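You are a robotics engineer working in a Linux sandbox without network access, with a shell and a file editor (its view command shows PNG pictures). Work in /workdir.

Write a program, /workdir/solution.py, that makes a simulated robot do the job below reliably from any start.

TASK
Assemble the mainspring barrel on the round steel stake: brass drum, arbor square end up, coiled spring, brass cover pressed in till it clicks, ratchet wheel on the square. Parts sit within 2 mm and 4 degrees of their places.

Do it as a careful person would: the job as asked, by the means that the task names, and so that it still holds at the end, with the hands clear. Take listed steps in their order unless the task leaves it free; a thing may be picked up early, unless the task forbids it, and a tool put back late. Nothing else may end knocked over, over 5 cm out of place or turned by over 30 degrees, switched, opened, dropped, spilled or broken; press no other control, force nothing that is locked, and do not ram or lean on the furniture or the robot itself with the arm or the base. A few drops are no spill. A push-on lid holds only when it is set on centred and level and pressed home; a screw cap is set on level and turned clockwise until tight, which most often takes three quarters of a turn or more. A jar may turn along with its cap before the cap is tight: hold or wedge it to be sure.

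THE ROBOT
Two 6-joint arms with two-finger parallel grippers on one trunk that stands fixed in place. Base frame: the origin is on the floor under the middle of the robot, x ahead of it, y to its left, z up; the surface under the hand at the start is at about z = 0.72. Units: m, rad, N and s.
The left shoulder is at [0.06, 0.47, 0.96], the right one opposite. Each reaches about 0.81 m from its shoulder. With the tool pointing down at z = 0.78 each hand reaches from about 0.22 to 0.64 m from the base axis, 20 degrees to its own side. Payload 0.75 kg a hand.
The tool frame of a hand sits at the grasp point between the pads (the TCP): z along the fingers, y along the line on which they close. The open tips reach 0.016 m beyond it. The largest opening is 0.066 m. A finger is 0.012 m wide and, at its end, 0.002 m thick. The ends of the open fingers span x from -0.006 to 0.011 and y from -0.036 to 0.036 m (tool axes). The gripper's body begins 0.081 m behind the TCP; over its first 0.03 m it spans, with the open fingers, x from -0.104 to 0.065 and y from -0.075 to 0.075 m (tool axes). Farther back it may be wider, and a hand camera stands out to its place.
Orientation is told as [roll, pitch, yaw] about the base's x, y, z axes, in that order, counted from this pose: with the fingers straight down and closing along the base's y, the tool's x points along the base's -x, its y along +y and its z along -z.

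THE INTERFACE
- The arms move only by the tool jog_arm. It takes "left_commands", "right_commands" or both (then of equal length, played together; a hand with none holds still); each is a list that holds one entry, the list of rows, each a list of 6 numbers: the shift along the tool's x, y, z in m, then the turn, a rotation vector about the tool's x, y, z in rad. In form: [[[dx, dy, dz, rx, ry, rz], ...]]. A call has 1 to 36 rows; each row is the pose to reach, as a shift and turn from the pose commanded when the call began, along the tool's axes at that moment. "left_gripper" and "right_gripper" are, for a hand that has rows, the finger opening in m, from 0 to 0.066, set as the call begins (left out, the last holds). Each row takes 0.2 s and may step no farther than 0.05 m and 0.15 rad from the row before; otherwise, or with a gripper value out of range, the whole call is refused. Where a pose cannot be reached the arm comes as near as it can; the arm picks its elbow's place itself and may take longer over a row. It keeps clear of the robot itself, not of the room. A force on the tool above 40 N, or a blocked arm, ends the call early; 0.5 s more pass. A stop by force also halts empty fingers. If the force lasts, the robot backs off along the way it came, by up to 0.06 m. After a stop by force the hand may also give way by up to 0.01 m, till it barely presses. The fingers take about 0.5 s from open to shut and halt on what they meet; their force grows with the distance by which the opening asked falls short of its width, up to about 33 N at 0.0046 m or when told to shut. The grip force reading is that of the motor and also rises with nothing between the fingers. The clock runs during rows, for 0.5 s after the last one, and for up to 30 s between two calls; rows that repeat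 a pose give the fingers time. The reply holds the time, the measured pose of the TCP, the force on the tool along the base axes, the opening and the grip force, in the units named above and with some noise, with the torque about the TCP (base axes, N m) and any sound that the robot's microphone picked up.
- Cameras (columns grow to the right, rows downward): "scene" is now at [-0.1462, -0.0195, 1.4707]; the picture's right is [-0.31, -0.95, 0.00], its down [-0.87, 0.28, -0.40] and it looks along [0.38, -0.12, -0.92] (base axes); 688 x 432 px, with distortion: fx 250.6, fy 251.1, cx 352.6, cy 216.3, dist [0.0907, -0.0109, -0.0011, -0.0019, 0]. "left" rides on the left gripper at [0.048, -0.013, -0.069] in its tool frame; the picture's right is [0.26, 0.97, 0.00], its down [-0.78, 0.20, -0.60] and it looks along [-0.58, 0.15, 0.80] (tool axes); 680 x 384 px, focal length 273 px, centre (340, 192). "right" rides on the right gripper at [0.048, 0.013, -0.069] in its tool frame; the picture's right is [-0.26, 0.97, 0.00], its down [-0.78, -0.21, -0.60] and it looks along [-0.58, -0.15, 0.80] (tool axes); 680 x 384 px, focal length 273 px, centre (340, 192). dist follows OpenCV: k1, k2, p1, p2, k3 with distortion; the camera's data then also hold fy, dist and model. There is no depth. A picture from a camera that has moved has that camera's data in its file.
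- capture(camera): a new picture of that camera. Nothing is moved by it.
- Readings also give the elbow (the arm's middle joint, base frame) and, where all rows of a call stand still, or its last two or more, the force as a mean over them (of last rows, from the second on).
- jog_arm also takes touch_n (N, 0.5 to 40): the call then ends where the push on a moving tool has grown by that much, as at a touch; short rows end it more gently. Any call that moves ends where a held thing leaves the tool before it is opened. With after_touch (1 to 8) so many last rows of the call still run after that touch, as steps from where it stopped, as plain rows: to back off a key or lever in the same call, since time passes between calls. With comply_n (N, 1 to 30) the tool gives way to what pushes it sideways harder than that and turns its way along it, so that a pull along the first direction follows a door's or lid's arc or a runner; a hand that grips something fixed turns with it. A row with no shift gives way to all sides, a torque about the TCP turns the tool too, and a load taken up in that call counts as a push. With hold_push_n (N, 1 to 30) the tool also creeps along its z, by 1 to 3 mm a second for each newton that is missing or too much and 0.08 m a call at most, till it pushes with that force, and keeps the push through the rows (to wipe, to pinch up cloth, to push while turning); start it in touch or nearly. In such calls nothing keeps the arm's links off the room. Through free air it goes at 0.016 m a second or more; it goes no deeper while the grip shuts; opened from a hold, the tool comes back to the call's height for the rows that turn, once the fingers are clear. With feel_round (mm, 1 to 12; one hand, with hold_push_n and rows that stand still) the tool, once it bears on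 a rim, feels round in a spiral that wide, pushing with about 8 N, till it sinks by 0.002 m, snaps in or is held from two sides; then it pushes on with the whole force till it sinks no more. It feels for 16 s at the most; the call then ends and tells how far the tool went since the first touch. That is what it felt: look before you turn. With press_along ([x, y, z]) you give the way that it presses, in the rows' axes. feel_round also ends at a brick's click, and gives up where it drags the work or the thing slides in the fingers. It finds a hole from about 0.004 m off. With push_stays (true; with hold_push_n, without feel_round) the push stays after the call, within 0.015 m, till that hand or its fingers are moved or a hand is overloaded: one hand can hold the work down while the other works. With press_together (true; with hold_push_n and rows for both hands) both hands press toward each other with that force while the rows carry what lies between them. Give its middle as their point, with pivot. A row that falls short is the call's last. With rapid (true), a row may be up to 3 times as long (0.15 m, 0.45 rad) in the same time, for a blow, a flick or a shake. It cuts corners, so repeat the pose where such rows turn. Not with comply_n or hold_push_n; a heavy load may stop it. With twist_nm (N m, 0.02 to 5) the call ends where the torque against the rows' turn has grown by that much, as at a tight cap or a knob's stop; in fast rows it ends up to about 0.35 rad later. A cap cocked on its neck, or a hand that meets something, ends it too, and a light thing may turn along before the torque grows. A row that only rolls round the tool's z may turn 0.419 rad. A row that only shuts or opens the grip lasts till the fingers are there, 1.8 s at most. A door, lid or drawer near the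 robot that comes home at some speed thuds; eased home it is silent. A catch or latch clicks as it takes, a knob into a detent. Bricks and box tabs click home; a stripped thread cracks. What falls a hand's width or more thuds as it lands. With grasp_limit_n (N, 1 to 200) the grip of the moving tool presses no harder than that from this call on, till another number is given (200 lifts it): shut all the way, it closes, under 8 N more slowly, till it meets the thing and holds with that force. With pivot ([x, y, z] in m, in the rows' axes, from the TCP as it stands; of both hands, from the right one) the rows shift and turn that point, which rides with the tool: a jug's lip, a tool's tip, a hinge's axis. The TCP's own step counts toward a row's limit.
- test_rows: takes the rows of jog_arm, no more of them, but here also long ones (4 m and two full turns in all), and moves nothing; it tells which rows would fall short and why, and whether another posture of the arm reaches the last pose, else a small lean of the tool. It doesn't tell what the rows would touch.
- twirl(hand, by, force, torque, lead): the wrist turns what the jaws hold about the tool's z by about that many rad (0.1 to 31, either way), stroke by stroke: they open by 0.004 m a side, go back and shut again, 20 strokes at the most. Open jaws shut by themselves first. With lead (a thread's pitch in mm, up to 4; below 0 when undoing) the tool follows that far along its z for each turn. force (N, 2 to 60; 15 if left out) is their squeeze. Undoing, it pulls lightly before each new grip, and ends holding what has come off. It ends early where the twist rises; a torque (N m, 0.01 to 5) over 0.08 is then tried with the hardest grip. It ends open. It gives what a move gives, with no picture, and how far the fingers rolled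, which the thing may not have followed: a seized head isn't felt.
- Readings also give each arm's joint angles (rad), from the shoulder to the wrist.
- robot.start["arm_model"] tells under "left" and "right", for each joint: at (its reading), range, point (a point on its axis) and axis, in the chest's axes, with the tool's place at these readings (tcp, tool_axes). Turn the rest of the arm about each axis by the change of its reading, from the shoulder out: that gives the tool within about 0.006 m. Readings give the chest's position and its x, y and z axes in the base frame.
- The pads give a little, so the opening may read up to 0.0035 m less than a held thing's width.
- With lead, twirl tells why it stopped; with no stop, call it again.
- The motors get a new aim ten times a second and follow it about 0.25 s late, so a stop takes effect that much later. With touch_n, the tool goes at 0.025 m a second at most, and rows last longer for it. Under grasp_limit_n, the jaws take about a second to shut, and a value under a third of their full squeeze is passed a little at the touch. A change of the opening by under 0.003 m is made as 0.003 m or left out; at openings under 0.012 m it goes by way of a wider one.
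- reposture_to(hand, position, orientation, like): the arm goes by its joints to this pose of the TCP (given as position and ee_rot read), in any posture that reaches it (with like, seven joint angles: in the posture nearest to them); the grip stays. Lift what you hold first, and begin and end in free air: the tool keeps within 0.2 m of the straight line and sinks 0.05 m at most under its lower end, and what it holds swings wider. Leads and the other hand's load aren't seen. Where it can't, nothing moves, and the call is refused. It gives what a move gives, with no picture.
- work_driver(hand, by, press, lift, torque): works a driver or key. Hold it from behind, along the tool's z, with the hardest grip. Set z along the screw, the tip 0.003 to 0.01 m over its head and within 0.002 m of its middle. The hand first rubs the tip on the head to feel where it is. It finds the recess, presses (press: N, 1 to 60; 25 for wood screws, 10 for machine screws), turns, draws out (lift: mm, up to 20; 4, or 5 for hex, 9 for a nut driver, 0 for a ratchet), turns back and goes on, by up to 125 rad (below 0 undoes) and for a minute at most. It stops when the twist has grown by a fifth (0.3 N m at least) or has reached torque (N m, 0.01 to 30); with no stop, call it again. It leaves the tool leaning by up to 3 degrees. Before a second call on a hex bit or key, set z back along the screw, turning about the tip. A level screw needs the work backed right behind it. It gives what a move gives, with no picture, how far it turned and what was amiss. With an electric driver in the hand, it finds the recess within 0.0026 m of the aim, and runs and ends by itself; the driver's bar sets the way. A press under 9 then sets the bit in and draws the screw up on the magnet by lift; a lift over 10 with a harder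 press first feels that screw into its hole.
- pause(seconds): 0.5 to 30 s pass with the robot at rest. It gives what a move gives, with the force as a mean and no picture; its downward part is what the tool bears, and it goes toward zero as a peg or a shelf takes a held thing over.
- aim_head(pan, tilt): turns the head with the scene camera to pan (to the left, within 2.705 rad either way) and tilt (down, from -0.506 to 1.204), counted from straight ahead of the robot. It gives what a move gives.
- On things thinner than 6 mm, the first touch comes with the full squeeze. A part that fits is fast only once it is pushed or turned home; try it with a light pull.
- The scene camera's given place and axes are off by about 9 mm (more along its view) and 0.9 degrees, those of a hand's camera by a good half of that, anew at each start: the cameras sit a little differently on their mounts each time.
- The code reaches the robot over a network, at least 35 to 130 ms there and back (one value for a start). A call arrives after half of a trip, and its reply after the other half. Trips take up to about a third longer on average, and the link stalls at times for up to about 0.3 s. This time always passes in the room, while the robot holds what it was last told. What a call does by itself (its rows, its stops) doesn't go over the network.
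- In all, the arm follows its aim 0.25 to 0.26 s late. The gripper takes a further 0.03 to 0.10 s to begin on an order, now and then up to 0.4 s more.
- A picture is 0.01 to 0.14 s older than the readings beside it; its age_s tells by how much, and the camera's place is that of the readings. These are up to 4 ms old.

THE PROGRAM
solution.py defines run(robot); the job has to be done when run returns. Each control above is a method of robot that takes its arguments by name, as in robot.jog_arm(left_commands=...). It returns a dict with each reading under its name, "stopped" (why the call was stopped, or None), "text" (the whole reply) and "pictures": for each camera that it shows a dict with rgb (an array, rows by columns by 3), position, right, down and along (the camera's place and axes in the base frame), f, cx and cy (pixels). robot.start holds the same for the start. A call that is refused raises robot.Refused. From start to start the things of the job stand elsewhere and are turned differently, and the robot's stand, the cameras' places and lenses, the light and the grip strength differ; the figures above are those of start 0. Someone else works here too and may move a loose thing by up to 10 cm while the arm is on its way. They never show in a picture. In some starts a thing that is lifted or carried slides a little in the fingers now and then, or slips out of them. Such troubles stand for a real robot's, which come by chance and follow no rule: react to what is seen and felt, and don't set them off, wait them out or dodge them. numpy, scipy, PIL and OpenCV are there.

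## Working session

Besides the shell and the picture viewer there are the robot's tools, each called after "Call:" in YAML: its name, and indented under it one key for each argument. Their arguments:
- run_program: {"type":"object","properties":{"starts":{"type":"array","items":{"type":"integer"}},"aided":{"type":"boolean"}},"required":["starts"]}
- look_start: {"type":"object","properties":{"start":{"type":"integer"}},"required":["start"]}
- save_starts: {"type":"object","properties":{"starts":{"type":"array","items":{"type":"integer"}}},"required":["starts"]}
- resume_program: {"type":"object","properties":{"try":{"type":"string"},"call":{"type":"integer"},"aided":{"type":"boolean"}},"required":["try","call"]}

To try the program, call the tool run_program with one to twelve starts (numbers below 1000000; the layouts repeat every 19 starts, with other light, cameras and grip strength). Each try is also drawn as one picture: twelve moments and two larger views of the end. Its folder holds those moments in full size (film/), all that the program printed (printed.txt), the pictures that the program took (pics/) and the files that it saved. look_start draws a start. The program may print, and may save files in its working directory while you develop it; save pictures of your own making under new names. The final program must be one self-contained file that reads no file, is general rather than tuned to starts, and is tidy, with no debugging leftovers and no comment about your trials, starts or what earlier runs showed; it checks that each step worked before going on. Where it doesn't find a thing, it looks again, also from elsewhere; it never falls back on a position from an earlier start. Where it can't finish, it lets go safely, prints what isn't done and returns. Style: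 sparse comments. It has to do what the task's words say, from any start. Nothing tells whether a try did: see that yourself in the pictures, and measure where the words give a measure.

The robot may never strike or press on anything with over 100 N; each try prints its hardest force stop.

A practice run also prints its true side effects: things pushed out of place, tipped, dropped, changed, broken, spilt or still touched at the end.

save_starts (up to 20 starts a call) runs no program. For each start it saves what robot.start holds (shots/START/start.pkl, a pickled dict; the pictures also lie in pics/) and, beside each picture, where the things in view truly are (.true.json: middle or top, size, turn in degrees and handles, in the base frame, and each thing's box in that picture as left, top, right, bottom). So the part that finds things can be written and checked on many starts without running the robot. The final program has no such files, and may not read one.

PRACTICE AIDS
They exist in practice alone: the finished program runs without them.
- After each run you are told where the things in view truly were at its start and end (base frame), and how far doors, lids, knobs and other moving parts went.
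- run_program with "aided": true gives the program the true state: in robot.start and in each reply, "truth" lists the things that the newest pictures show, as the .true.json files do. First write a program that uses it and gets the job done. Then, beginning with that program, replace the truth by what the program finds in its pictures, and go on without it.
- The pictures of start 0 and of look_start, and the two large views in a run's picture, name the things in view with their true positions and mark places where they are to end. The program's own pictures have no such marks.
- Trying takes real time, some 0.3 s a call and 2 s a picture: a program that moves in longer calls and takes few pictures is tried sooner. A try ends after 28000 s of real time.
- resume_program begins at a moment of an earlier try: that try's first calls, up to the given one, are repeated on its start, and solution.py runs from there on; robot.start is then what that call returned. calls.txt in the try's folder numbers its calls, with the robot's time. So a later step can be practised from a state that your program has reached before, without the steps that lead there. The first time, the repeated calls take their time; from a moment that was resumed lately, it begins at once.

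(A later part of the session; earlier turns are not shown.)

```bash
cd /workdir; ls; ls src runs; wc -l src/*.py *.py
```

```text
__pycache__
build.py
data.py
dev.py
dims.py
exp.py
explib.py
layouts.txt
lib.py
m2.py
meas.py
models.py
mont.py
pics
plot.py
runs
shots
solution.py
src
start0
tmp
v0.py
viz.py
zoom.py
runs:
002_start0
003_start0
004_start0
005_start0
005_start5
006_start0
007_start0
008_start1
008_start10
008_start11
008_start15
008_start17
008_start2
008_start22
008_start24
008_start28
008_start4
008_start6
008_start7
009_start0
009_start3
010_start0
010_start5
011_start16
011_start7

src:
a_base.py
b1_shape.py
b2_parts.py
b3_view.py
c_kin.py
d_arm.py
e_hand.py
   89 src/a_base.py
   93 src/b1_shape.py
   38 src/b2_parts.py
  183 src/b3_view.py
   65 src/c_kin.py
  126 src/d_arm.py
   39 src/e_hand.py
    6 build.py
    8 data.py
   15 dev.py
   38 dims.py
   60 exp.py
   70 explib.py
  645 lib.py
   39 m2.py
   84 meas.py
   32 models.py
   16 mont.py
   18 plot.py
   79 solution.py
   42 v0.py
   20 viz.py
   11 zoom.py
 1816 total
```

```bash
cd /workdir; cat src/a_base.py src/b1_shape.py src/b2_parts.py
```

```text
"""Assembles the mainspring barrel on the stake. Lengths are in mm, angles in rad."""
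import copy

import cv2
import numpy as np

UP = np.array([0.0, 0.0, 1.0])
TOOL_DOWN = np.diag([-1.0, 1.0, -1.0])


class Trouble(Exception):
    """A step did not work."""


def unit(v):
    return v / np.linalg.norm(v, axis=-1, keepdims=True)


def rot(w):
    return cv2.Rodrigues(np.asarray(w, float))[0]


def rotvec(R):
    w = np.array([R[2, 1] - R[1, 2], R[0, 2] - R[2, 0], R[1, 0] - R[0, 1]]) / 2
    s, c = np.linalg.norm(w), (np.trace(R) - 1) / 2
    if s < 1e-4 and c < 0:
        return cv2.Rodrigues(np.ascontiguousarray(R))[0].ravel()
    return w * np.arctan2(s, c) / max(s, 1e-12)


def proper(R):
    u, _, v = np.linalg.svd(R)
    return u @ v


def pose(R=None, p=(0, 0, 0)):
    T = np.eye(4)
    T[:3, :3] = np.eye(3) if R is None else R
    T[:3, 3] = p
    return T


def inv(T):
    return pose(T[:3, :3].T, -T[:3, :3].T @ T[:3, 3])


def apply(T, P):
    return np.asarray(P, float) @ T[:3, :3].T + T[:3, 3]


def lifted(z):
    return pose(p=(0, 0, z))


def spun(angle):
    return pose(rot(UP * angle))


def shifted(T, d):
    return pose(T[:3, :3], T[:3, 3] + d)


def swing(a, b):
    """The smallest turn that takes direction a to direction b."""
    w = np.cross(a, b)
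    s = np.linalg.norm(w)
    return rot(w * np.arctan2(s, a @ b) / max(s, 1e-12))


def angle_between(a, b):
    return np.arctan2(np.linalg.norm(np.cross(a, b)), a @ b)


def wrap(a, period=2 * np.pi):
    return (a + period / 2) % period - period / 2


def from_rpy(e):
    return rot([0, 0, e[2]]) @ rot([0, e[1], 0]) @ rot([e[0], 0, 0]) @ TOOL_DOWN


def to_rpy(R):
    M = R @ TOOL_DOWN
    return [np.arctan2(M[2, 1], M[2, 2]), -np.arcsin(np.clip(M[2, 0], -1, 1)), np.arctan2(M[1, 0], M[0, 0])]


def leaning(yaw, lean):
    """Tool axes with the fingers leaning from straight down toward the heading yaw."""
    return from_rpy([0, -lean, yaw])
def square(half, z):
    return np.array([[half, half, z], [-half, half, z], [-half, -half, z], [half, -half, z]], float)


def circle(r, z, n=32):
    a = np.arange(n) * 2 * np.pi / n
    return np.c_[r * np.cos(a), r * np.sin(a), np.full(n, z)]


def loop(P):
    return list(zip(P, np.roll(P, -1, axis=0)))


class Shape:
    """The edges that a thing shows, and the bodies that hide them. It stands on z = 0."""

    def __init__(self, rings=(), walls=(), lines=(), profiles=(), boxes=()):
        self.rings = np.reshape(rings, (-1, 2)).astype(float)
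        self.walls = np.reshape(walls, (-1, 3)).astype(float)
        self.lines = np.reshape(lines, (-1, 2, 3)).astype(float)
        self.boxes = np.reshape(boxes, (-1, 3)).astype(float)
        self.faces = np.reshape([f for p in profiles for f in loop(np.array(p, float))], (-1, 2, 2))

    def __add__(self, other):
        both = Shape()
        for name in vars(both):
            setattr(both, name, np.concatenate([getattr(self, name), getattr(other, name)]))
        return both

    def corners(self):
        return np.vstack([circle(r, z) for r, z in self.rings] + [self.lines.reshape(-1, 3)])

    def hides(self, P, eye, skin=0.3):
        D = unit(eye - P) + 1e-9
        (r0, z0), (r1, z1) = self.faces.transpose(1, 2, 0)[..., None]
        z1 = np.where(np.abs(z1 - z0) < 1e-3, z0 + 1e-3, z1)
        slope = (r1 - r0) / (z1 - z0)
        r = r0 + slope * (P[:, 2] - z0)
        a = (D[:, :2] ** 2).sum(1) - (slope * D[:, 2]) ** 2
        b = (P[:, :2] * D[:, :2]).sum(1) - r * slope * D[:, 2]
        root = b * b - a * ((P[:, :2] ** 2).sum(1) - r * r)
        out = np.zeros(len(P), bool)
        for sign in (-1, 1):
            s = (sign * np.sqrt(np.abs(root)) - b) / a
            part = (P[:, 2] + s * D[:, 2] - z0) / (z1 - z0)
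            out |= ((root > 0) & (s > skin) & (part > 0) & (part < 1)).any(0)
        for half, low, high in self.boxes:
            s = (np.array([[-half, -half, low], [half, half, high]])[:, None] - P) / D
            out |= s.max(0).min(1) > np.maximum(s.min(0).max(1), 0) + skin
        return out

    def edges(self, eye, step):
        """Points on the edges that show from the eye, with the edges' directions."""
        points, ways = [], []
        for r, z in self.rings:
            P = circle(r, z, int(max(8, 2 * np.pi * r / step)))
            points.append(P)
            ways.append(P[:, [1, 0, 2]] * [-1 / r, 1 / r, 0])
        lines = list(self.lines)
        far = np.hypot(eye[0], eye[1])
        for r, z0, z1 in self.walls[self.walls[:, 0] < far]:
            for a in np.arctan2(eye[1], eye[0]) + np.array([-1, 1]) * np.arccos(r / far):
                lines.append([np.array([(r + 0.01) * np.cos(a), (r + 0.01) * np.sin(a), z]) for z in (z0, z1)])
        for a, b in lines:
            n = int(np.linalg.norm(np.cross(b - a, unit(eye - a))) / step + 0.3)
            points.append(a + np.outer((np.arange(n) + 0.5) / max(n, 1), b - a))
            ways.append(np.tile(unit(b - a), (n, 1)))
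        points, ways = np.vstack(points), np.vstack(ways)
        shown = ~self.hides(points, eye)
        return points[shown], ways[shown]


class Group:
    """Shapes with their poses. They hide each other; screens only hide."""

    def __init__(self, members, screens=()):
        self.members, self.screens = list(members), list(screens)

    def corners(self):
        return np.vstack([apply(T, shape.corners()) for shape, T in self.members])

    def edges(self, eye, step):
        points, ways = [], []
        for shape, T in self.members:
            P, W = shape.edges(apply(inv(T), eye), step)
            P, W = apply(T, P), W @ T[:3, :3].T
            for other, U in self.members + self.screens:
                if other is not shape:
                    shown = ~other.hides(apply(inv(U), P), apply(inv(U), eye))
                    P, W = P[shown], W[shown]
            points.append(P)
            ways.append(W)
        return np.vstack(points), np.vstack(ways)
def turned(profile, rings, walls=()):
    """A lathe part. The rings and walls that show are given by their corners in the profile."""
    return Shape([profile[i] for i in rings], [(*profile[i], profile[i + 1][1]) for i in walls], profiles=[profile])


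def prism(half, z0, z1):
    edges = loop(square(half, z0)) + loop(square(half, z1)) + list(zip(square(half, z0), square(half, z1)))
    return Shape(lines=edges, boxes=[(half, z0, z1)])


def finger_corners(width, side, back):
    """Near-outer, near-inner and far-inner edge of a finger, so far back from its tip."""
    return np.array([[-4.9 - 0.21 * back, side * (width / 2 + 1.85 + 0.42 * back), back],
                     [-4.9 - 0.30 * back, side * (width / 2 + 0.094 * back), back],
                     [4.9 + 0.35 * back, side * (width / 2 + 0.094 * back), back]])


def finger_tips(width):
    lines = []
    for side in (-1, 1):
        tip, near, far = (finger_corners(width, side, back) for back in (0, 1, 22))
        lines += [(near[0], far[0]), (near[2], far[2]), (tip[1] + [1, 0, 0], tip[2] - [1, 0, 0])]
    return Shape(lines=lines)


SAW = np.stack([circle(14.5, 3, 24), apply(spun(0.267), circle(17.4, 3, 24))], 1).reshape(-1, 3)
SHAPES = {
    "stake": turned([(4.4, 5), (0, 5), (0, 0), (40, 0), (40, 28.8), (39, 29.8), (31.6, 29.8), (30.45, 28.8), (30.45, 26), (4.4, 26)],
                    range(3, 10), [3]),
    "drum": turned([(4.3, 0), (29, 0), (29, 4.7), (26.3, 4.7), (26.3, 23.2), (23.9, 23.2), (23.9, 20), (22, 20), (22, 3.8), (4.8, 3.8)],
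                   range(3, 10), [3]),
    "arbor": turned([(0, 0), (4, 0), (4, 12), (7, 12), (7, 26.5), (5.5, 28.5), (4, 28.5), (4, 39.3), (0, 39.3)], range(1, 8), [1, 3, 6])
    + prism(2.65, 39.3, 57),
    "spring": turned([(9.2, 0), (20.2, 0), (20.2, 15), (9.2, 15)], range(4), [1]),
    "cover": turned([(4.05, 0), (23.3, 0), (23.3, 2.6), (8.95, 2.6), (7.9, 3.65), (7.9, 10.7), (4.05, 10.7)], range(1, 7), [4]),
    "ratchet": turned([(0, 0), (14.3, 0), (14.3, 3), (7.5, 3), (7.5, 11), (0, 11)], [3, 4], [3]) + Shape(lines=loop(SAW) + loop(square(2.9, 11))),
    "block": prism(30, 0, 22),
}
```

```bash
cd /workdir; cat src/b3_view.py src/c_kin.py
```

```text
COLOUR_AXES = np.array([[0.33, 0.34, 0.33], [0.9, -0.9, 0.0], [0.4, 0.4, -0.8]], np.float32)


def sample(image, uv):
    uv = np.asarray(uv, np.float32).reshape(len(uv), -1, 2)
    return cv2.remap(image, uv, None, cv2.INTER_LINEAR, borderMode=cv2.BORDER_CONSTANT)


def slopes(image):
    return [cv2.Scharr(image, cv2.CV_32F, dx, 1 - dx, scale=1 / 32) for dx in (1, 0)]


class View:
    """A picture in which shapes are looked for. Poses are in the camera's frame."""

    def __init__(self, picture):
        self.rgb = picture["rgb"].astype(np.float32)
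        self.K = np.array([[picture["f"], 0, picture["cx"] - 0.5], [0, picture["f"], picture["cy"] - 0.5], [0, 0, 1]])
        self.f = picture["f"]
        self.levels = [cv2.GaussianBlur(self.rgb, (0, 0), 0.55) @ COLOUR_AXES.T]
        for _ in range(2):
            self.levels.append(cv2.pyrDown(self.levels[-1]))
        self.gx, self.gy = slopes(self.levels[0])
        self.free = np.zeros(self.rgb.shape[:2], np.uint8)
        self.free[3:-3, 3:-3] = 1

    def project(self, P):
        return P[..., :2] / np.maximum(P[..., 2:], 1.0) * self.f + self.K[:2, 2]

    def hull(self, P):
        out = np.zeros_like(self.free)
        uv = np.clip(self.project(P), -3000, 3000)
        return cv2.fillConvexPoly(out, cv2.convexHull(np.round(uv).astype(np.int32)), 1)

    def without(self, mask, margin=2):
        new = copy.copy(self)
        new.free = self.free & (1 - cv2.dilate(mask, np.ones((2 * margin + 1,) * 2, np.uint8)))
        return new

    def outline(self, shape, T, gap=2.0):
        """The shape's edge points that are in plain view, and the share of all that they make up."""
        depth = apply(T, shape.corners().mean(0))[2]
        P, ways = shape.edges(inv(T)[:3, 3], gap * max(depth, 30) / self.f)
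        free = sample(self.free, self.project(apply(T, P))).ravel() > 0
        return P[free], ways[free], free.mean()

    def crossings(self, T, P, ways, reach):
        """For each edge point: its place and normal in the picture, and the picture's edges along that normal."""
        X = apply(T, P)
        uv = self.project(X)
        t = unit(self.project(X + 0.1 * ways @ T[:3, :3].T) - uv + 1e-9)
        n = t[:, ::-1] * [-1, 1]
        s = np.arange(-np.ceil(reach) - 1, np.ceil(reach) + 1.01, 0.5)
        at = uv[:, None] + s[:, None] * n[:, None]
        gx, gy = (sum(sample(g, at + k * t[:, None]) for k in (-1, 0, 1)) / 3 for g in (self.gx, self.gy))
        across, along = (np.linalg.norm(gx * d[:, None, :1] + gy * d[:, None, 1:], axis=2) for d in (n, t))
        before, peak, after = across[:, :-4], across[:, 2:-2], across[:, 4:]
        crest = (peak >= across[:, 1:-3]) & (peak > across[:, 3:-1])
        offset = s[2:-2] + np.clip(0.5 * (before - after) / np.minimum(before - 2 * peak + after, -1e-3), -0.6, 0.6)
        along = along[:, 2:-2]
        strength = crest * np.maximum(peak ** 2 - 3 * along ** 2, 0) / (peak ** 2 + along ** 2 + 25)
        return X, n, offset, strength

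    def score(self, shape, T):
        P, ways, share = self.outline(shape, T)
        if len(P) < 12:
            return 0.0
        _, _, offset, strength = self.crossings(T, P, ways, 1)
        return float((strength * np.exp(-0.5 * (offset / 0.6) ** 2)).max(1).mean() * min(1, 0.5 + share))

    def fit(self, shape, T, prior, spreads=(2.0, 1.4, 1.0, 0.7, 0.5, 0.4)):
        """Moves the shape till its edges lie on the picture's."""
        for i, spread in enumerate(spreads):
            if i % 3 == 0:
                P, ways, _ = self.outline(shape, T)
            if len(P) < 12:
                break
            X, n, offset, strength = self.crossings(T, P, ways, 2.2 * spread)
            pull = np.c_[n, -(n * X[:, :2]).sum(1) / X[:, 2]] * (self.f / X[:, 2:]) @ T[:3, :3]
            J = np.c_[pull, np.cross(P - prior.pivot, pull)]
            error, stiffness = prior.pull(T)
            x = np.zeros(6)
            for _ in range(3):
                w = strength * np.exp(-0.5 * ((offset - (J @ x)[:, None]) / spread) ** 2)
                w /= (w.sum(1, keepdims=True) + 0.15) * max(1.0, spread) ** 2
                x = np.linalg.solve(J.T * w.sum(1) @ J + stiffness, J.T @ (w * offset).sum(1) - stiffness @ error)
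            T = T @ prior.step(x)
        return T

    def settle(self, shape, T, prior):
        """The best of several fits, begun around T. Returns its score and pose."""
        T = self.fit(shape, T, prior, (3.0, 2.2, 1.6, 1.2, 0.8, 0.5))
        best = self.score(shape, T), T
        tilt = min(prior.tilt, 0.05)
        for _ in range(2):
            before, T = best
            pivot = apply(T, prior.pivot)
            nudges = [shifted(T, pivot * s * min(0.03, prior.along / pivot[2])) for s in (-1, 1)]
            nudges += [T @ prior.step(s * tilt * np.eye(6)[i]) for i in (3, 4) for s in (-1, 1) if tilt > 0.015]
            for N in nudges:
                N = self.fit(shape, N, prior, (1.4, 0.9, 0.6))
                best = max(best, (self.score(shape, N), N), key=lambda b: b[0])
            if best[0] < before + 0.02:
                break
        T = self.fit(shape, best[1], prior, (0.6, 0.5, 0.4))
        return self.score(shape, T), T

    def candidates(self, shape, T, reach, depth_error, spins=(0.0,), count=4):
        """The likeliest poses of the shape on the plane of T, within reach of it."""
        corners = shape.corners()
        middle = corners[:, 2].mean()
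        grain = np.hypot(corners[:, 0], corners[:, 1]).max() / 20
        height = inv(T)[2, 3] - middle
        tile = min(2 * reach, 0.25 * height)
        steps = int(np.ceil(reach / tile - 0.5))
        scales = 1 + 0.05 * np.arange(-round(30 * depth_error / height), round(30 * depth_error / height) + 1)
        found = []
        for x, y in tile * (np.mgrid[-steps:steps + 1, -steps:steps + 1].reshape(2, -1).T):
            if np.hypot(x, y) < reach + 0.7 * tile:
                found += self.search_tile(shape, T @ pose(p=(x, y, 0)), middle, tile, grain, scales, spins)
        best = []
        for _, C in sorted(found, key=lambda f: -f[0]):
            spot = self.project(apply(C, UP * middle))
            if len(best) < count and all(np.linalg.norm(spot - s) > 3 * grain * self.f / C[2, 3] for s, _ in best):
                best.append((spot, C))
        return [C for _, C in best]

    def search_tile(self, shape, T, middle, tile, grain, scales, spins):
        eye, centre = inv(T)[:3, 3], apply(T, UP * middle)
        spot = self.project(centre)
        margin = 0.5 * tile * self.f / max(centre[2], 1)
        if centre[2] < 30 or np.any(spot < -margin) or np.any(spot > np.add(self.free.shape[::-1], margin)) \
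                or np.hypot(eye[0], eye[1]) > 2.2 * (eye[2] - middle):
            return []
        templates = []
        for spin in spins:
            P, ways = (v @ spun(spin)[:3, :3].T for v in shape.edges(apply(spun(-spin), eye), 1.5 * grain))
            a, b = ((eye + (X - eye) * (middle - eye[2]) / (X[:, 2:] - eye[2]))[:, :2] for X in (P, P + 0.1 * ways))
            twice = 2 * np.arctan2(*(b - a).T[::-1])
            templates += [(spin, s, a * s / grain, -np.cos(twice), -np.sin(twice)) for s in scales]
        shift = int(tile / grain / 2) + 2
        half = int(max(np.abs(t[2]).max() for t in templates)) + 2
        size = 2 * (half + shift) + 1
        plane = np.array([[grain, 0, -grain * (half + shift)], [0, grain, -grain * (half + shift)], [0, 0, 1]])
        H = self.K @ np.c_[T[:3, :2], centre] @ plane
        level = int(np.clip(np.log2(grain * self.f / centre[2]) + 0.5, 0, 2))
        flags = cv2.INTER_LINEAR | cv2.WARP_INVERSE_MAP
        top = cv2.warpPerspective(self.levels[level], np.diag([0.5 ** level, 0.5 ** level, 1]) @ H, (size, size), flags=flags)
        free = cv2.erode(cv2.warpPerspective(self.free, H, (size, size), flags=flags), np.ones((3, 3), np.uint8))
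        if free.mean() < 0.15:
            return []
        gx, gy = slopes(cv2.GaussianBlur(top, (0, 0), 0.5))
        xx, yy, xy = (gx * gx).sum(2), (gy * gy).sum(2), (gx * gy).sum(2)
        plus, cross = (free * m / (xx + yy + 36) for m in (xx - yy, 2 * xy))
        found = []
        for spin, s, uv, cos, sin in templates:
            u, v = np.round(uv + half).astype(int).T
            response = 0
            for field, weights in ((plus, cos), (cross, sin)):
                kernel = np.zeros((2 * half + 1,) * 2, np.float32)
                np.add.at(kernel, (v, u), weights / len(u))
                response = response + cv2.matchTemplate(field, kernel, cv2.TM_CCORR)
            _, value, _, at = cv2.minMaxLoc(response)
            C = T @ pose(p=np.r_[(np.array(at) - shift) * grain, 0]) @ spun(spin)
            found.append((value, shifted(C, apply(C, UP * middle) * (1 / s - 1))))
        return found


class Prior:
    """A pose as expected, and by how much it may be off: across, along its z, in tilt and in spin."""

    def __init__(self, T, across, along, tilt, spin=1e-4, height=0.0):
        self.T, self.along, self.tilt, self.pivot = T, along, tilt, UP * height
        self.stiffness = np.diag(1 / np.array([across, across, along, tilt, tilt, spin]) ** 2)

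    def step(self, x):
        R = rot(x[3:])
        return pose(R, x[:3] + self.pivot - R @ self.pivot)

    def pull(self, T):
        shift = (apply(T, self.pivot) - apply(self.T, self.pivot)) @ T[:3, :3]
        axis = self.T[:3, 2] @ T[:3, :3]
        return np.r_[shift, axis[1], -axis[0], 0], self.stiffness
class Chain:
    """Kinematics of one arm from the robot's own model."""

    JOINTS = [0, 1, 3, 4, 5, 6]

    def __init__(self, start, side):
        model = start["arm_model"][side]
        chest = pose(proper(np.array(start["chest axes"]).T), 1000 * np.array(start["chest position"]))
        self.at = np.array(model["at"])[self.JOINTS]
        self.range = np.array(model["range"])[self.JOINTS]
        self.point = apply(chest, 1000 * np.array(model["point"])[self.JOINTS])
        self.axis = unit(np.array(model["axis"])[self.JOINTS]) @ chest[:3, :3].T
        self.tool = chest @ pose(proper(np.array(model["tool_axes"]).T), 1000 * np.array(model["tcp"]))
        self.shoulder, elbow, wrist = self.point[[1, 2, 4]]
        self.links = np.linalg.norm(elbow - self.shoulder), np.linalg.norm(wrist - elbow)
        self.wrist_in_tool = apply(inv(self.tool), wrist)

    def forward(self, q):
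        """The tool's pose and its Jacobian."""
        R, t, axes, points = np.eye(3), np.zeros(3), [], []
        for a, p, d in zip(self.axis, self.point, q - self.at):
            axes.append(R @ a)
            points.append(R @ p + t)
            M = rot(a * d)
            R, t = R @ M, R @ (p - M @ p) + t
        T = pose(R, t) @ self.tool
        axes = np.array(axes)
        return T, np.vstack([np.cross(axes, T[:3, 3] - points).T, axes.T])

    def polish(self, T, q):
        q = np.array(q, float)
        for _ in range(8):
            now, J = self.forward(q)
            e = np.r_[T[:3, 3] - now[:3, 3], 200 * rotvec(T[:3, :3] @ now[:3, :3].T)]
            if np.abs(e).max() < 1e-3:
                break
            J[3:] *= 200
            q += np.clip(np.linalg.solve(J.T @ J + 0.01 * np.eye(6), J.T @ e), -0.2, 0.2)
        return q

    def inverse(self, T):
        """Joints for a pose, elbow up and wrist bent down; None where there are none."""
        def turn(axis, a, b):
            a, b = a - axis * (a @ axis), b - axis * (b @ axis)
            return np.arctan2(np.cross(a, b) @ axis, a @ b)

        (upper, fore), ax = self.links, self.axis
        want = apply(T, self.wrist_in_tool) - self.shoulder
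        span = np.linalg.norm(want)
        if not 120 < span < upper + fore - 1:
            return None
        elbow, wrist = self.point[2] - self.shoulder, self.point[4] - self.shoulder
        bend = np.arccos((span ** 2 - upper ** 2 - fore ** 2) / (2 * upper * fore))
        now = turn(ax[2], elbow, wrist - elbow)
        d2 = np.sign(now) * bend - now
        d0 = turn(ax[0], wrist, want)
        d1 = turn(ax[1], elbow + rot(ax[2] * d2) @ (wrist - elbow), rot(-ax[0] * d0) @ want)
        M = (rot(ax[0] * d0) @ rot(ax[1] * d1) @ rot(ax[2] * d2)).T @ T[:3, :3] @ self.tool[:3, :3].T
        now = turn(ax[4], ax[3], ax[5])
        d4 = np.sign(now) * angle_between(ax[3], M @ ax[5]) - now
        d3 = turn(ax[3], rot(ax[4] * d4) @ ax[5], M @ ax[5])
        d5 = turn(ax[5], ax[4], (rot(ax[3] * d3) @ rot(ax[4] * d4)).T @ M @ ax[4])
        q = self.polish(T, wrap(self.at + [d0, d1, d2, d3, d4, d5]))
        inside = (q > self.range[:, 0] + 0.03) & (q < self.range[:, 1] - 0.03)
        return q if inside.all() else None
```

```bash
cd /workdir; cat src/d_arm.py src/e_hand.py
```

```text
TIPS = pose(TOOL_DOWN, (2.2, 0, 16))


class Arm:
    """One arm, steered by its joints. Its frame lies between the finger tips, z up along the hand, x away from the camera."""

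    def __init__(self, robot, side):
        self.robot, self.side = robot, side
        self.chain = Chain(robot.start, side)
        self.sag = np.eye(4)
        self.lag = 0.001 * np.array([[-1.5, 3, 1, -4, -2, -4], [1.5, 40, 13, 1, 3, 3]])
        self.read(robot.start)
        self.aim = self.q.copy()

    def read(self, reply):
        self.reply = reply
        self.tool = pose(from_rpy(reply[self.side + "_ee_rot"]), 1000 * np.array(reply[self.side + "_position"]))
        self.q = self.chain.polish(self.tool, np.array(reply[self.side + "_joint angles"])[Chain.JOINTS])
        self.width = 1000 * reply[self.side + "_gripper_width"]

    @property
    def frame(self):
        return self.tool @ TIPS @ self.sag

    def tool_for(self, frame):
        return frame @ inv(TIPS @ self.sag)

    def send(self, aims, grip=None, **options):
        back = inv(self.chain.forward(self.aim)[0])
        steps = [back @ self.chain.forward(q)[0] for q in aims]
        options[self.side + "_commands"] = [[np.r_[S[:3, 3] / 1000, rotvec(S[:3, :3])].tolist() for S in steps]]
        if grip is not None:
            options[self.side + "_gripper"] = float(np.clip(grip, 0, 66)) / 1000
        reply = self.robot.jog_arm(**options)
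        self.read(reply)
        self.aim = np.array(aims[-1])
        if reply["stopped"] or "out of reach" in reply["text"]:
            print("SHORT", reply["stopped"], [l for l in reply["text"].split("\n") if "reach" in l])
            self.resync()
        return reply

    def resync(self):
        T = shifted(self.tool, 15 * UP)
        self.read(self.robot.reposture_to(hand=self.side, position=(T[:3, 3] / 1000).tolist(), orientation=to_rpy(T[:3, :3])))
        self.aim = self.chain.polish(T, self.q)

    def set_grip(self, width, rows=4, **options):
        return self.send([self.aim] * rows, width, **options)

    def line(self, frame, step):
        """Joints along the straight way to a pose."""
        start, goal = self.tool @ TIPS, self.tool_for(frame) @ TIPS
        shift, turn = goal[:3, 3] - start[:3, 3], rotvec(goal[:3, :3] @ start[:3, :3].T)
        count = int(np.ceil(max(np.linalg.norm(shift) / step, np.linalg.norm(turn) / 0.06, 0.1)))
        path = [self.q]
        for s in np.arange(1, count + 1) / count:
            path.append(self.chain.polish(pose(rot(turn * s) @ start[:3, :3], start[:3, 3] + shift * s) @ inv(TIPS), path[-1]))
        return path[1:]

    def follow(self, path, grip=None, learn=True, rest=1, **options):
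        """Takes the joints along a path, aiming ahead of each by what its friction holds back."""
        start = anchor = self.q
        aim, way, aims = self.aim, np.zeros(6), []
        for q in path:
            moves = np.abs(q - anchor) > [0.0004, 0.002, 0.001, 0.0015, 0.0015, 0.005]
            way = np.where(moves, np.sign(q - anchor), way)
            anchor = np.where(moves, q, anchor)
            aim = np.where(way == 0, aim, q - np.where(way > 0, *self.lag))
            aims.append(aim)
        aims += [aim] * rest
        for i in range(0, len(aims), 36):
            reply = self.send(aims[i:i + 36], grip, **options)
        if learn:
            for row, used in zip(self.lag, (path[-1] - start > 0.012, path[-1] - start < -0.012)):
                row += used * [0.2, 0.5, 0.3, 0.2, 0.2, 0.2] * (self.q - self.aim - row)
        return reply

    def glide(self, frame, step=12.0, **options):
        return self.follow(self.line(frame, step), **options)

    def levers(self, point):
        """How a point of the hand moves with each joint."""
        T, J = self.chain.forward(self.q)
        return J[:3] + np.cross(J[3:].T, point - T[:3, 3]).T

    def trim(self, goal, across=0.5, height=0.8, tries=6, point=(0, 0, 0)):
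        """Brings a point of the hand to a place by the readings, moving as few joints as it can."""
        push = np.zeros(6)
        for _ in range(tries):
            now = apply(self.frame, point)
            miss = goal - now
            if np.hypot(miss[0], miss[1]) < across and abs(miss[2]) < height:
                return True
            J = self.levers(now)
            wrist = max((3, 4), key=lambda j: abs(np.linalg.det(J[:, [0, 1, j]])))
            step = np.zeros(6)
            step[[0, 1, wrist]] = np.linalg.solve(J[:, [0, 1, wrist]], miss)
            if abs(J[2, 1] * step[1]) < 0.7 * height:
                step[1] = 0
                step[[0, wrist]] = np.linalg.solve(J[:2, [0, wrist]], miss[:2])
            step *= np.abs(step) * np.linalg.norm(J, axis=0) > 0.5 * across
            push *= np.sign(push) == np.sign(step)
            before = self.q
            self.send([np.where(step == 0, self.aim, self.q + step + push - np.where(step > 0, *self.lag))] * 2)
            stuck = (self.q - before) * np.sign(step) < 0.4 * np.abs(step)
            push = stuck * (push + np.sign(step) * [0.001, 0.006, 0, 0.002, 0.0025, 0])
        return False

    def travel(self, frame, grip=None):
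        """Swings to a pose by the joints, never lower than the way's ends."""
        goal = self.chain.inverse(self.tool_for(frame))
        if goal is None:
            raise Trouble("a pose is out of reach")
        floor = min(self.frame[2, 3], frame[2, 3])
        path, last = [], self.tool
        fine = int(np.abs(goal - self.q).max() / 0.015) + 2
        for i in range(1, fine + 1):
            q = self.q + (goal - self.q) * i / fine
            T = self.chain.forward(q)[0]
            T = shifted(T, UP * max(0.0, floor - (T @ TIPS)[2, 3]))
            gentle = min(1.0, 0.4 + 0.3 * len(path), 0.3 + 0.06 * (fine - i))
            if i == fine or np.linalg.norm(T[:3, 3] - last[:3, 3]) > 18 * gentle \
                    or np.linalg.norm(rotvec(T[:3, :3].T @ last[:3, :3])) > 0.085 * gentle:
                path.append(self.chain.polish(T, q))
                last = T
        self.follow(path, grip)
class Hand(Arm):
    """An arm with its camera."""

    def __init__(self, robot, side):
        super().__init__(robot, side)
        picture = robot.start["pictures"][side]
        camera = pose(proper(np.c_[picture["right"], picture["down"], picture["along"]]), 1000 * np.array(picture["position"]))
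        self.nominal = self.tips = inv(camera) @ self.tool @ TIPS

    @property
    def camera(self):
        return self.frame @ inv(self.tips)

    def picture(self):
        return View(self.robot.capture(camera=self.side)["pictures"][self.side])

    def calibrate(self, shots):
        """Finds where the finger tips are in the camera's frame, from pictures and their openings."""
        prior = Prior(self.nominal, 8, 8, 0.006, 0.006)
        shots = [(view, finger_tips(width)) for view, width in shots]
        tries = [view.fit(shape, T, prior, (4, 3, 2, 1.4, 1, 0.7, 0.5, 0.4))
                 for view, shape in shots for T in view.candidates(shape, self.nominal, 22, 14, count=2)]
        scores = [np.mean([view.score(shape, T) for view, shape in shots]) for T in tries]
        if scores:
            self.tips = tries[int(np.argmax(scores))]
        return max(scores, default=0.0)

    def clear_of_fingers(self, view, width):
        for side in (-1, 1):
            view = view.without(view.hull(apply(self.tips, np.vstack([finger_corners(width, side, back) for back in (0, 62)]))))
        return view

    def look(self):
        return self.clear_of_fingers(self.picture(), self.width)

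    def level(self, T):
        """Takes the z of a pose in the camera's frame as the true vertical."""
        up = (inv(self.tips) @ T)[:3, 2]
        self.sag = self.sag @ pose(swing(up, self.frame[2, :3]))
```

```bash
cd /workdir; cat exp.py solution.py dev.py
```

```text
# experiment helpers
import sys; sys.path.insert(0,'/workdir')
from lib import *
from dev import *
from viz import draw,sheet
np.set_printoptions(precision=2,suppress=True,linewidth=170)
LEAN=-0.45
def extra(r): return [l for l in r['text'].split('\n') if not l.startswith(('time_s','left_','right_','chest','head','left joints','right joints'))]
def strain(q):
    if q is None: return 1e9
    return (max(0,.9-q[2])*6)**2+(max(0,.8-q[4])*4)**2+(max(0,abs(q[5])-2.6)*4)**2+(max(0,abs(q[3])-1.0)*2)**2+(max(0,.25-abs(q[3]))*2)**2+(max(0,q[4]-1.9)*5)**2
def plan(h,p,zs,yaws=None,avoid=()):
    best=(1e8,None)
    for yaw in (np.arange(48)*np.pi/24 if yaws is None else yaws):
        R=leaning(yaw,LEAN)@TOOL_DOWN
        qs=[h.chain.inverse(h.tool_for(pose(R,[p[0],p[1],z]))) for z in zs]
        c=max(strain(q) for q in qs)
        if c<1e8 and np.ptp(np.array(qs),axis=0).max()>2: continue
        body=np.array(p[:2])+130*np.array([np.cos(yaw),np.sin(yaw)])
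        for a in avoid: c+=max(0,130-np.linalg.norm(body-a[:2]))*.1
        if c<best[0]: best=(c,R,yaw,qs[0])
    print('plan',best[0].__round__(2),best[2:] )
    return best[1]
def truepos(robot,n):
    t=robot.truth[NAMES[n]]; return pose(rot(UP*np.radians(t['yaw'])),[1000*t['centre'][0],1000*t['centre'][1],1000*t['foot_top_z'][0]])
def setup(robot):
    H={s:Hand(robot,s) for s in ('left','right')}
    for s,h in H.items():
        sg=1 if s=='left' else -1
        shots=[(View(robot.start['pictures'][s]),h.width)]
        h.resync(); h.travel(pose(leaning(0,-.3)@TOOL_DOWN,[400,sg*520,1000]),grip=40); shots.append((h.picture(),h.width))
        h.set_grip(66); shots.append((h.picture(),h.width))
        print('cal',h.calibrate(shots),(inv(h.nominal)@h.tips)[:3,3])
    return H
IMS=[]
def see(h,shape,W,reach,view=None,level=True,tilt=.05,depth=6,spin=1e-4,tag='',spins=(0.,)):
    v=view or h.look(); T0=inv(h.camera)@W; mid=shape.corners()[:,2].mean()
    C=v.candidates(shape,T0,reach,depth,spins=spins,count=2 if reach<15 else 4)+[T0]
    sc,T=max((v.settle(shape,c,Prior(c,8,depth,tilt,spin,mid)) for c in C),key=lambda r:r[0])
    IMS.append(draw(v,[(shape,T)],300,f'{tag} {sc:.2f}'))
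    if level: h.level(T)
    W2=h.camera@T
    print(' see',tag,round(sc,2),'d',W2[:3,3]-W[:3,3],'sag',np.degrees(rotvec(h.sag[:3,:3])),'pos',W2[:3,3])
    return W2,v

LOG=open('log.txt','w')
def log(*a): LOG.write(' '.join(str(np.round(x,2)) if isinstance(x,(float,np.floating)) else str(x) for x in a)+'\n'); LOG.flush()
print=log
SEAT=dict(drum=26,arbor=17.7,spring=29.7,cover=46.1,ratchet=57)
GRASP=dict(drum=13,arbor=23,spring=11.5,cover=6.5,ratchet=7)
TOP=dict(drum=23,arbor=57,spring=15,cover=11,ratchet=11)
OPEN=dict(drum=66,arbor=30,spring=56,cover=32,ratchet=30)
def heldmask(v,n,T):
    m=0
    P=dict(drum=[np.vstack([circle(30,0),circle(30,5),circle(26.5,23)])],arbor=[np.vstack([circle(7,12),circle(7,27)]),np.vstack([circle(4,0),circle(4,57)])],spring=[np.vstack([circle(21,0),circle(21,15)])],
      cover=[np.vstack([circle(23.5,0),circle(23.5,3),circle(8,11)])],ratchet=[np.vstack([circle(17.3,0),circle(17.3,3),circle(7.5,11)])])[n]
    for X in P: m=m|v.hull(apply(T,X))
    hole=dict(spring=(8.5,15),cover=(4.1,10.7)).get(n)
    if hole: m=m&(1-(v.hull(apply(T,circle(hole[0],0)))&v.hull(apply(T,circle(*hole)))))
    return v.without(m,1)
import sys; sys.path.insert(0,'/workdir')
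from exp import *
def run(robot):
    robot=Rec(robot)
    try: go(robot)
    finally: robot.save(); sheet(IMS,8,'fits.png')
def pick(robot,h,n,R):
    W=truepos(robot,n); sh=SHAPES[n]; sp=.1 if n in('arbor','ratchet') else 1e-4
    h.travel(pose(R,W[:3,3]+UP*(TOP[n]+75)),grip=66); h.picture(); W=truepos(robot,n)
    h.glide(pose(R,W[:3,3]+UP*(TOP[n]+45)))
    g=Group([(sh,np.eye(4)),(SHAPES['block'],lifted(-10))]) if n=='arbor' else sh
    W,v=see(h,g,W,25,tag=n,spin=sp,spins=np.radians([-5,0,5]) if sp>.01 else (0.,))
    h.glide(pose(R,W[:3,3]+UP*(TOP[n]+8))); W,v=see(h,g,W,5,tag=n,depth=3,spin=sp,tilt=.02); IMS.pop()
    goal=W[:3,3]+UP*GRASP[n]
    h.glide(pose(R,goal+UP*2.5),step=6,grip=OPEN[n]); log('ERR',h.frame[:3,3]-goal)
    W,v=see(h,g,W,4,tag=n,depth=2,spin=sp,tilt=.02);goal=W[:3,3]+UP*GRASP[n]
    c=len(robot.log); ok=h.trim(goal,.8,.9); log('trim',ok,len(robot.log)-c,h.frame[:3,3]-goal)
    r=h.set_grip(0,6); log('width',h.width,r['left_finger_force'],extra(r))
    G=inv(h.frame)@W
    h.glide(shifted(h.frame,UP*20),step=3); h.glide(shifted(h.frame,UP*70))
    return held(h,n,G,4)[0]
def held(h,n,G,reach=2):
    sp=.05 if n in('arbor','ratchet') else 1e-4
    W,v=see(h,SHAPES[n],h.frame@G,reach,tag='held',depth=1.5,tilt=.03,level=False,spin=sp); G=inv(h.frame)@W
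    log('held',inv(G)[:3,3],np.degrees(G[:3,2]),h.width); return G,heldmask(v,n,h.tips@G)
def go(robot):
    H=setup(robot); h=H['left']; stack=[(SHAPES['stake'],np.eye(4))]; seats={}
    S=truepos(robot,'stake'); Rs=plan(h,S[:3,3],(760,830)); ys=np.arctan2(Rs[1,0],Rs[0,0])
    for n in SEAT:
        W=truepos(robot,n); yaws=None
        if n=='ratchet':
            A=S@seats['arbor']; yaws=ys+np.arctan2(W[1,0],W[0,0])-np.arctan2(A[1,0],A[0,0])+np.arange(4)*np.pi/2
        R=plan(h,W[:3,3],(735,830),yaws,avoid=[S[:3,3]]+([truepos(robot,'arbor')[:3,3]] if n=='drum' else []))
        log('=====',n); G=pick(robot,h,n,R)
        entry=dict(drum=30,arbor=29.7,spring=49.2,cover=74.7,ratchet=74.7)[n]; high=max(entry+12,dict(drum=45,arbor=62,spring=86).get(n,0))
        def aimat(z,off=np.zeros(3),C=None):
            W=h.frame@G; R=swing(W[:3,2],UP)@W[:3,:3]; Rh=R@G[:3,:3].T; d=wrap(ys-np.arctan2(Rh[1,0],Rh[0,0]))
            if n=='ratchet': A=S@seats['arbor']; d+=wrap(np.arctan2(A[1,0],A[0,0])-np.arctan2(R[1,0],R[0,0])-d,np.pi/2)
            return pose(rot(UP*d)@R,(S[:3,3] if C is None else C)+UP*z+off)@inv(G)
        side=Rs[:,1]*-dict(drum=75,arbor=35,spring=55,cover=55,ratchet=45)[n]+unit(Rs[:,0]*[1,1,0])*15
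        h.travel(aimat(high+25,side)); h.glide(aimat(high,side)); G,v=held(h,n,G); IMS.pop()
        S,v=see(h,Group(stack),S,15,view=v,tag='stack',depth=3,tilt=.04)
        for i,m in enumerate(seats):
            g=Group([(SHAPES[m],np.eye(4))],[(s,inv(seats[m])@T) for s,T in stack if s is not SHAPES[m]]); T0=inv(h.camera)@S@seats[m]
            sc,T=v.settle(g,T0,Prior(T0,1,.5,.03 if m=='arbor' else .003,.1 if m=='arbor' else 1e-4,20 if m=='arbor' else 10)); seats[m]=inv(S)@h.camera@T; stack[i+1]=(SHAPES[m],seats[m])
            log('  seat',m,sc,seats[m][:3,3],np.degrees(seats[m][:2,2]),np.degrees(np.arctan2(seats[m][1,0],seats[m][0,0])))
        IMS[-1]=draw(v,[(Group(stack),inv(h.camera)@S)],300,'stack')
        def centre():
            C=S[:3,3].copy()
            if n in('arbor','spring'): C[:2]=(S@seats['drum'])[:2,3]
            if n in('cover','ratchet'): C[:2]=apply(S@seats['arbor'],UP*57)[:2]
            return C
        h.glide(aimat(high,C=centre()))
        if n=='spring': h.glide(aimat(78,C=centre())); h.trim(centre()+UP*78,1,2,point=G[:3,3])
        h.glide(aimat(entry+5,C=centre()),step=6); G,v=held(h,n,G)
        S,v=see(h,Group(stack),S,3,view=v,tag='stack',depth=1,tilt=.006)
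        c=len(robot.log); ok=h.trim(centre()+UP*(entry+2),.5,1.2,8,point=G[:3,3]); log('trim',ok,len(robot.log)-c,(h.frame@G)[:3,3]-centre())
        def state(t,r): log(t,(h.frame@G)[:3,3]-centre(),'lag',1000*(h.q-h.aim),r['left_contact_force'],extra(r))
        r=h.glide(aimat(entry-4,C=centre()),step=1,learn=False); state('down',r); h.picture()
        for k in range(6):
            if (h.frame@G)[2,3]-S[2,3]<entry-2: break
            J=h.levers((h.frame@G)[:3,3]); a0=h.aim.copy(); rows=[]
            for i in range(24):
                rad=min(1+.4*k,.5*i,.5*(23-i)); d=np.r_[rad*np.cos(i*.8),rad*np.sin(i*.8),0]; dq=np.zeros(6); dq[[0,4]]=np.linalg.solve(J[:2,[0,4]],d[:2]); rows.append(a0+dq*[1.6,0,0,0,1.8,0])
            r=h.send(rows); state('wiggle',r); h.picture()
        z=(h.frame@G)[2,3]-S[2,3]
        if z>entry-2: log('FAILED'); return
        end=dict(drum=24,arbor=18,spring=41,cover=45,ratchet=57)[n]
        r=h.glide(aimat(end,C=centre()),step=1.5,learn=False); state('end',r); h.picture()
        if n=='cover':
            for k in range(10):
                J=h.levers((h.frame@G)[:3,3]); dq=J.T@[0,0,-1]/np.array([150,265,227,20,37,10])/1000*2.5
                r=h.send([h.aim+dq*(i+1)/3 for i in range(3)]); state('press',r)
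                if 'click' in r['text']: break
            h.picture()
        h.send([h.q-h.lag.mean(0)]*2); h.set_grip(min(66,h.width+7)); h.picture()
        h.glide(shifted(h.frame,UP*(100+S[2,3]-h.frame[2,3])),step=5)
        W=h.frame@G; seats[n]=pose(rot(UP*np.arctan2((inv(S)@W)[1,0],(inv(S)@W)[0,0])),UP*SEAT[n]); stack.append((SHAPES[n],seats[n]))
        h.set_grip(66); S,v=see(h,Group(stack),S,5,tag='done',depth=2,tilt=.02); log(robot.truth[NAMES[n]])
import pickle, numpy as np
class Rec:
    """records every call"""
    def __init__(s,robot):
        s._r=robot; s.start=robot.start; s.Refused=robot.Refused; s.log=[]; s.truth={}; s.tag=None; s._note(robot.start)
    def _note(s,r):
        for t in r.get('truth',[]): s.truth[t['name']]=t
    def __getattr__(s,n):
        f=getattr(s._r,n)
        def g(**kw):
            r=f(**kw); s._note(r); s.log.append((n,kw,r,s.tag)); return r
        return g
    def save(s,extra=None):
        pickle.dump(dict(start=s.start,log=s.log,extra=extra),open('rec.pkl','wb'))
NAMES=dict(drum='toothed barrel drum',arbor='barrel arbor',spring='coiled mainspring',cover='barrel cover',ratchet='ratchet wheel',stake='round steel stake',block='arbor block')
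```

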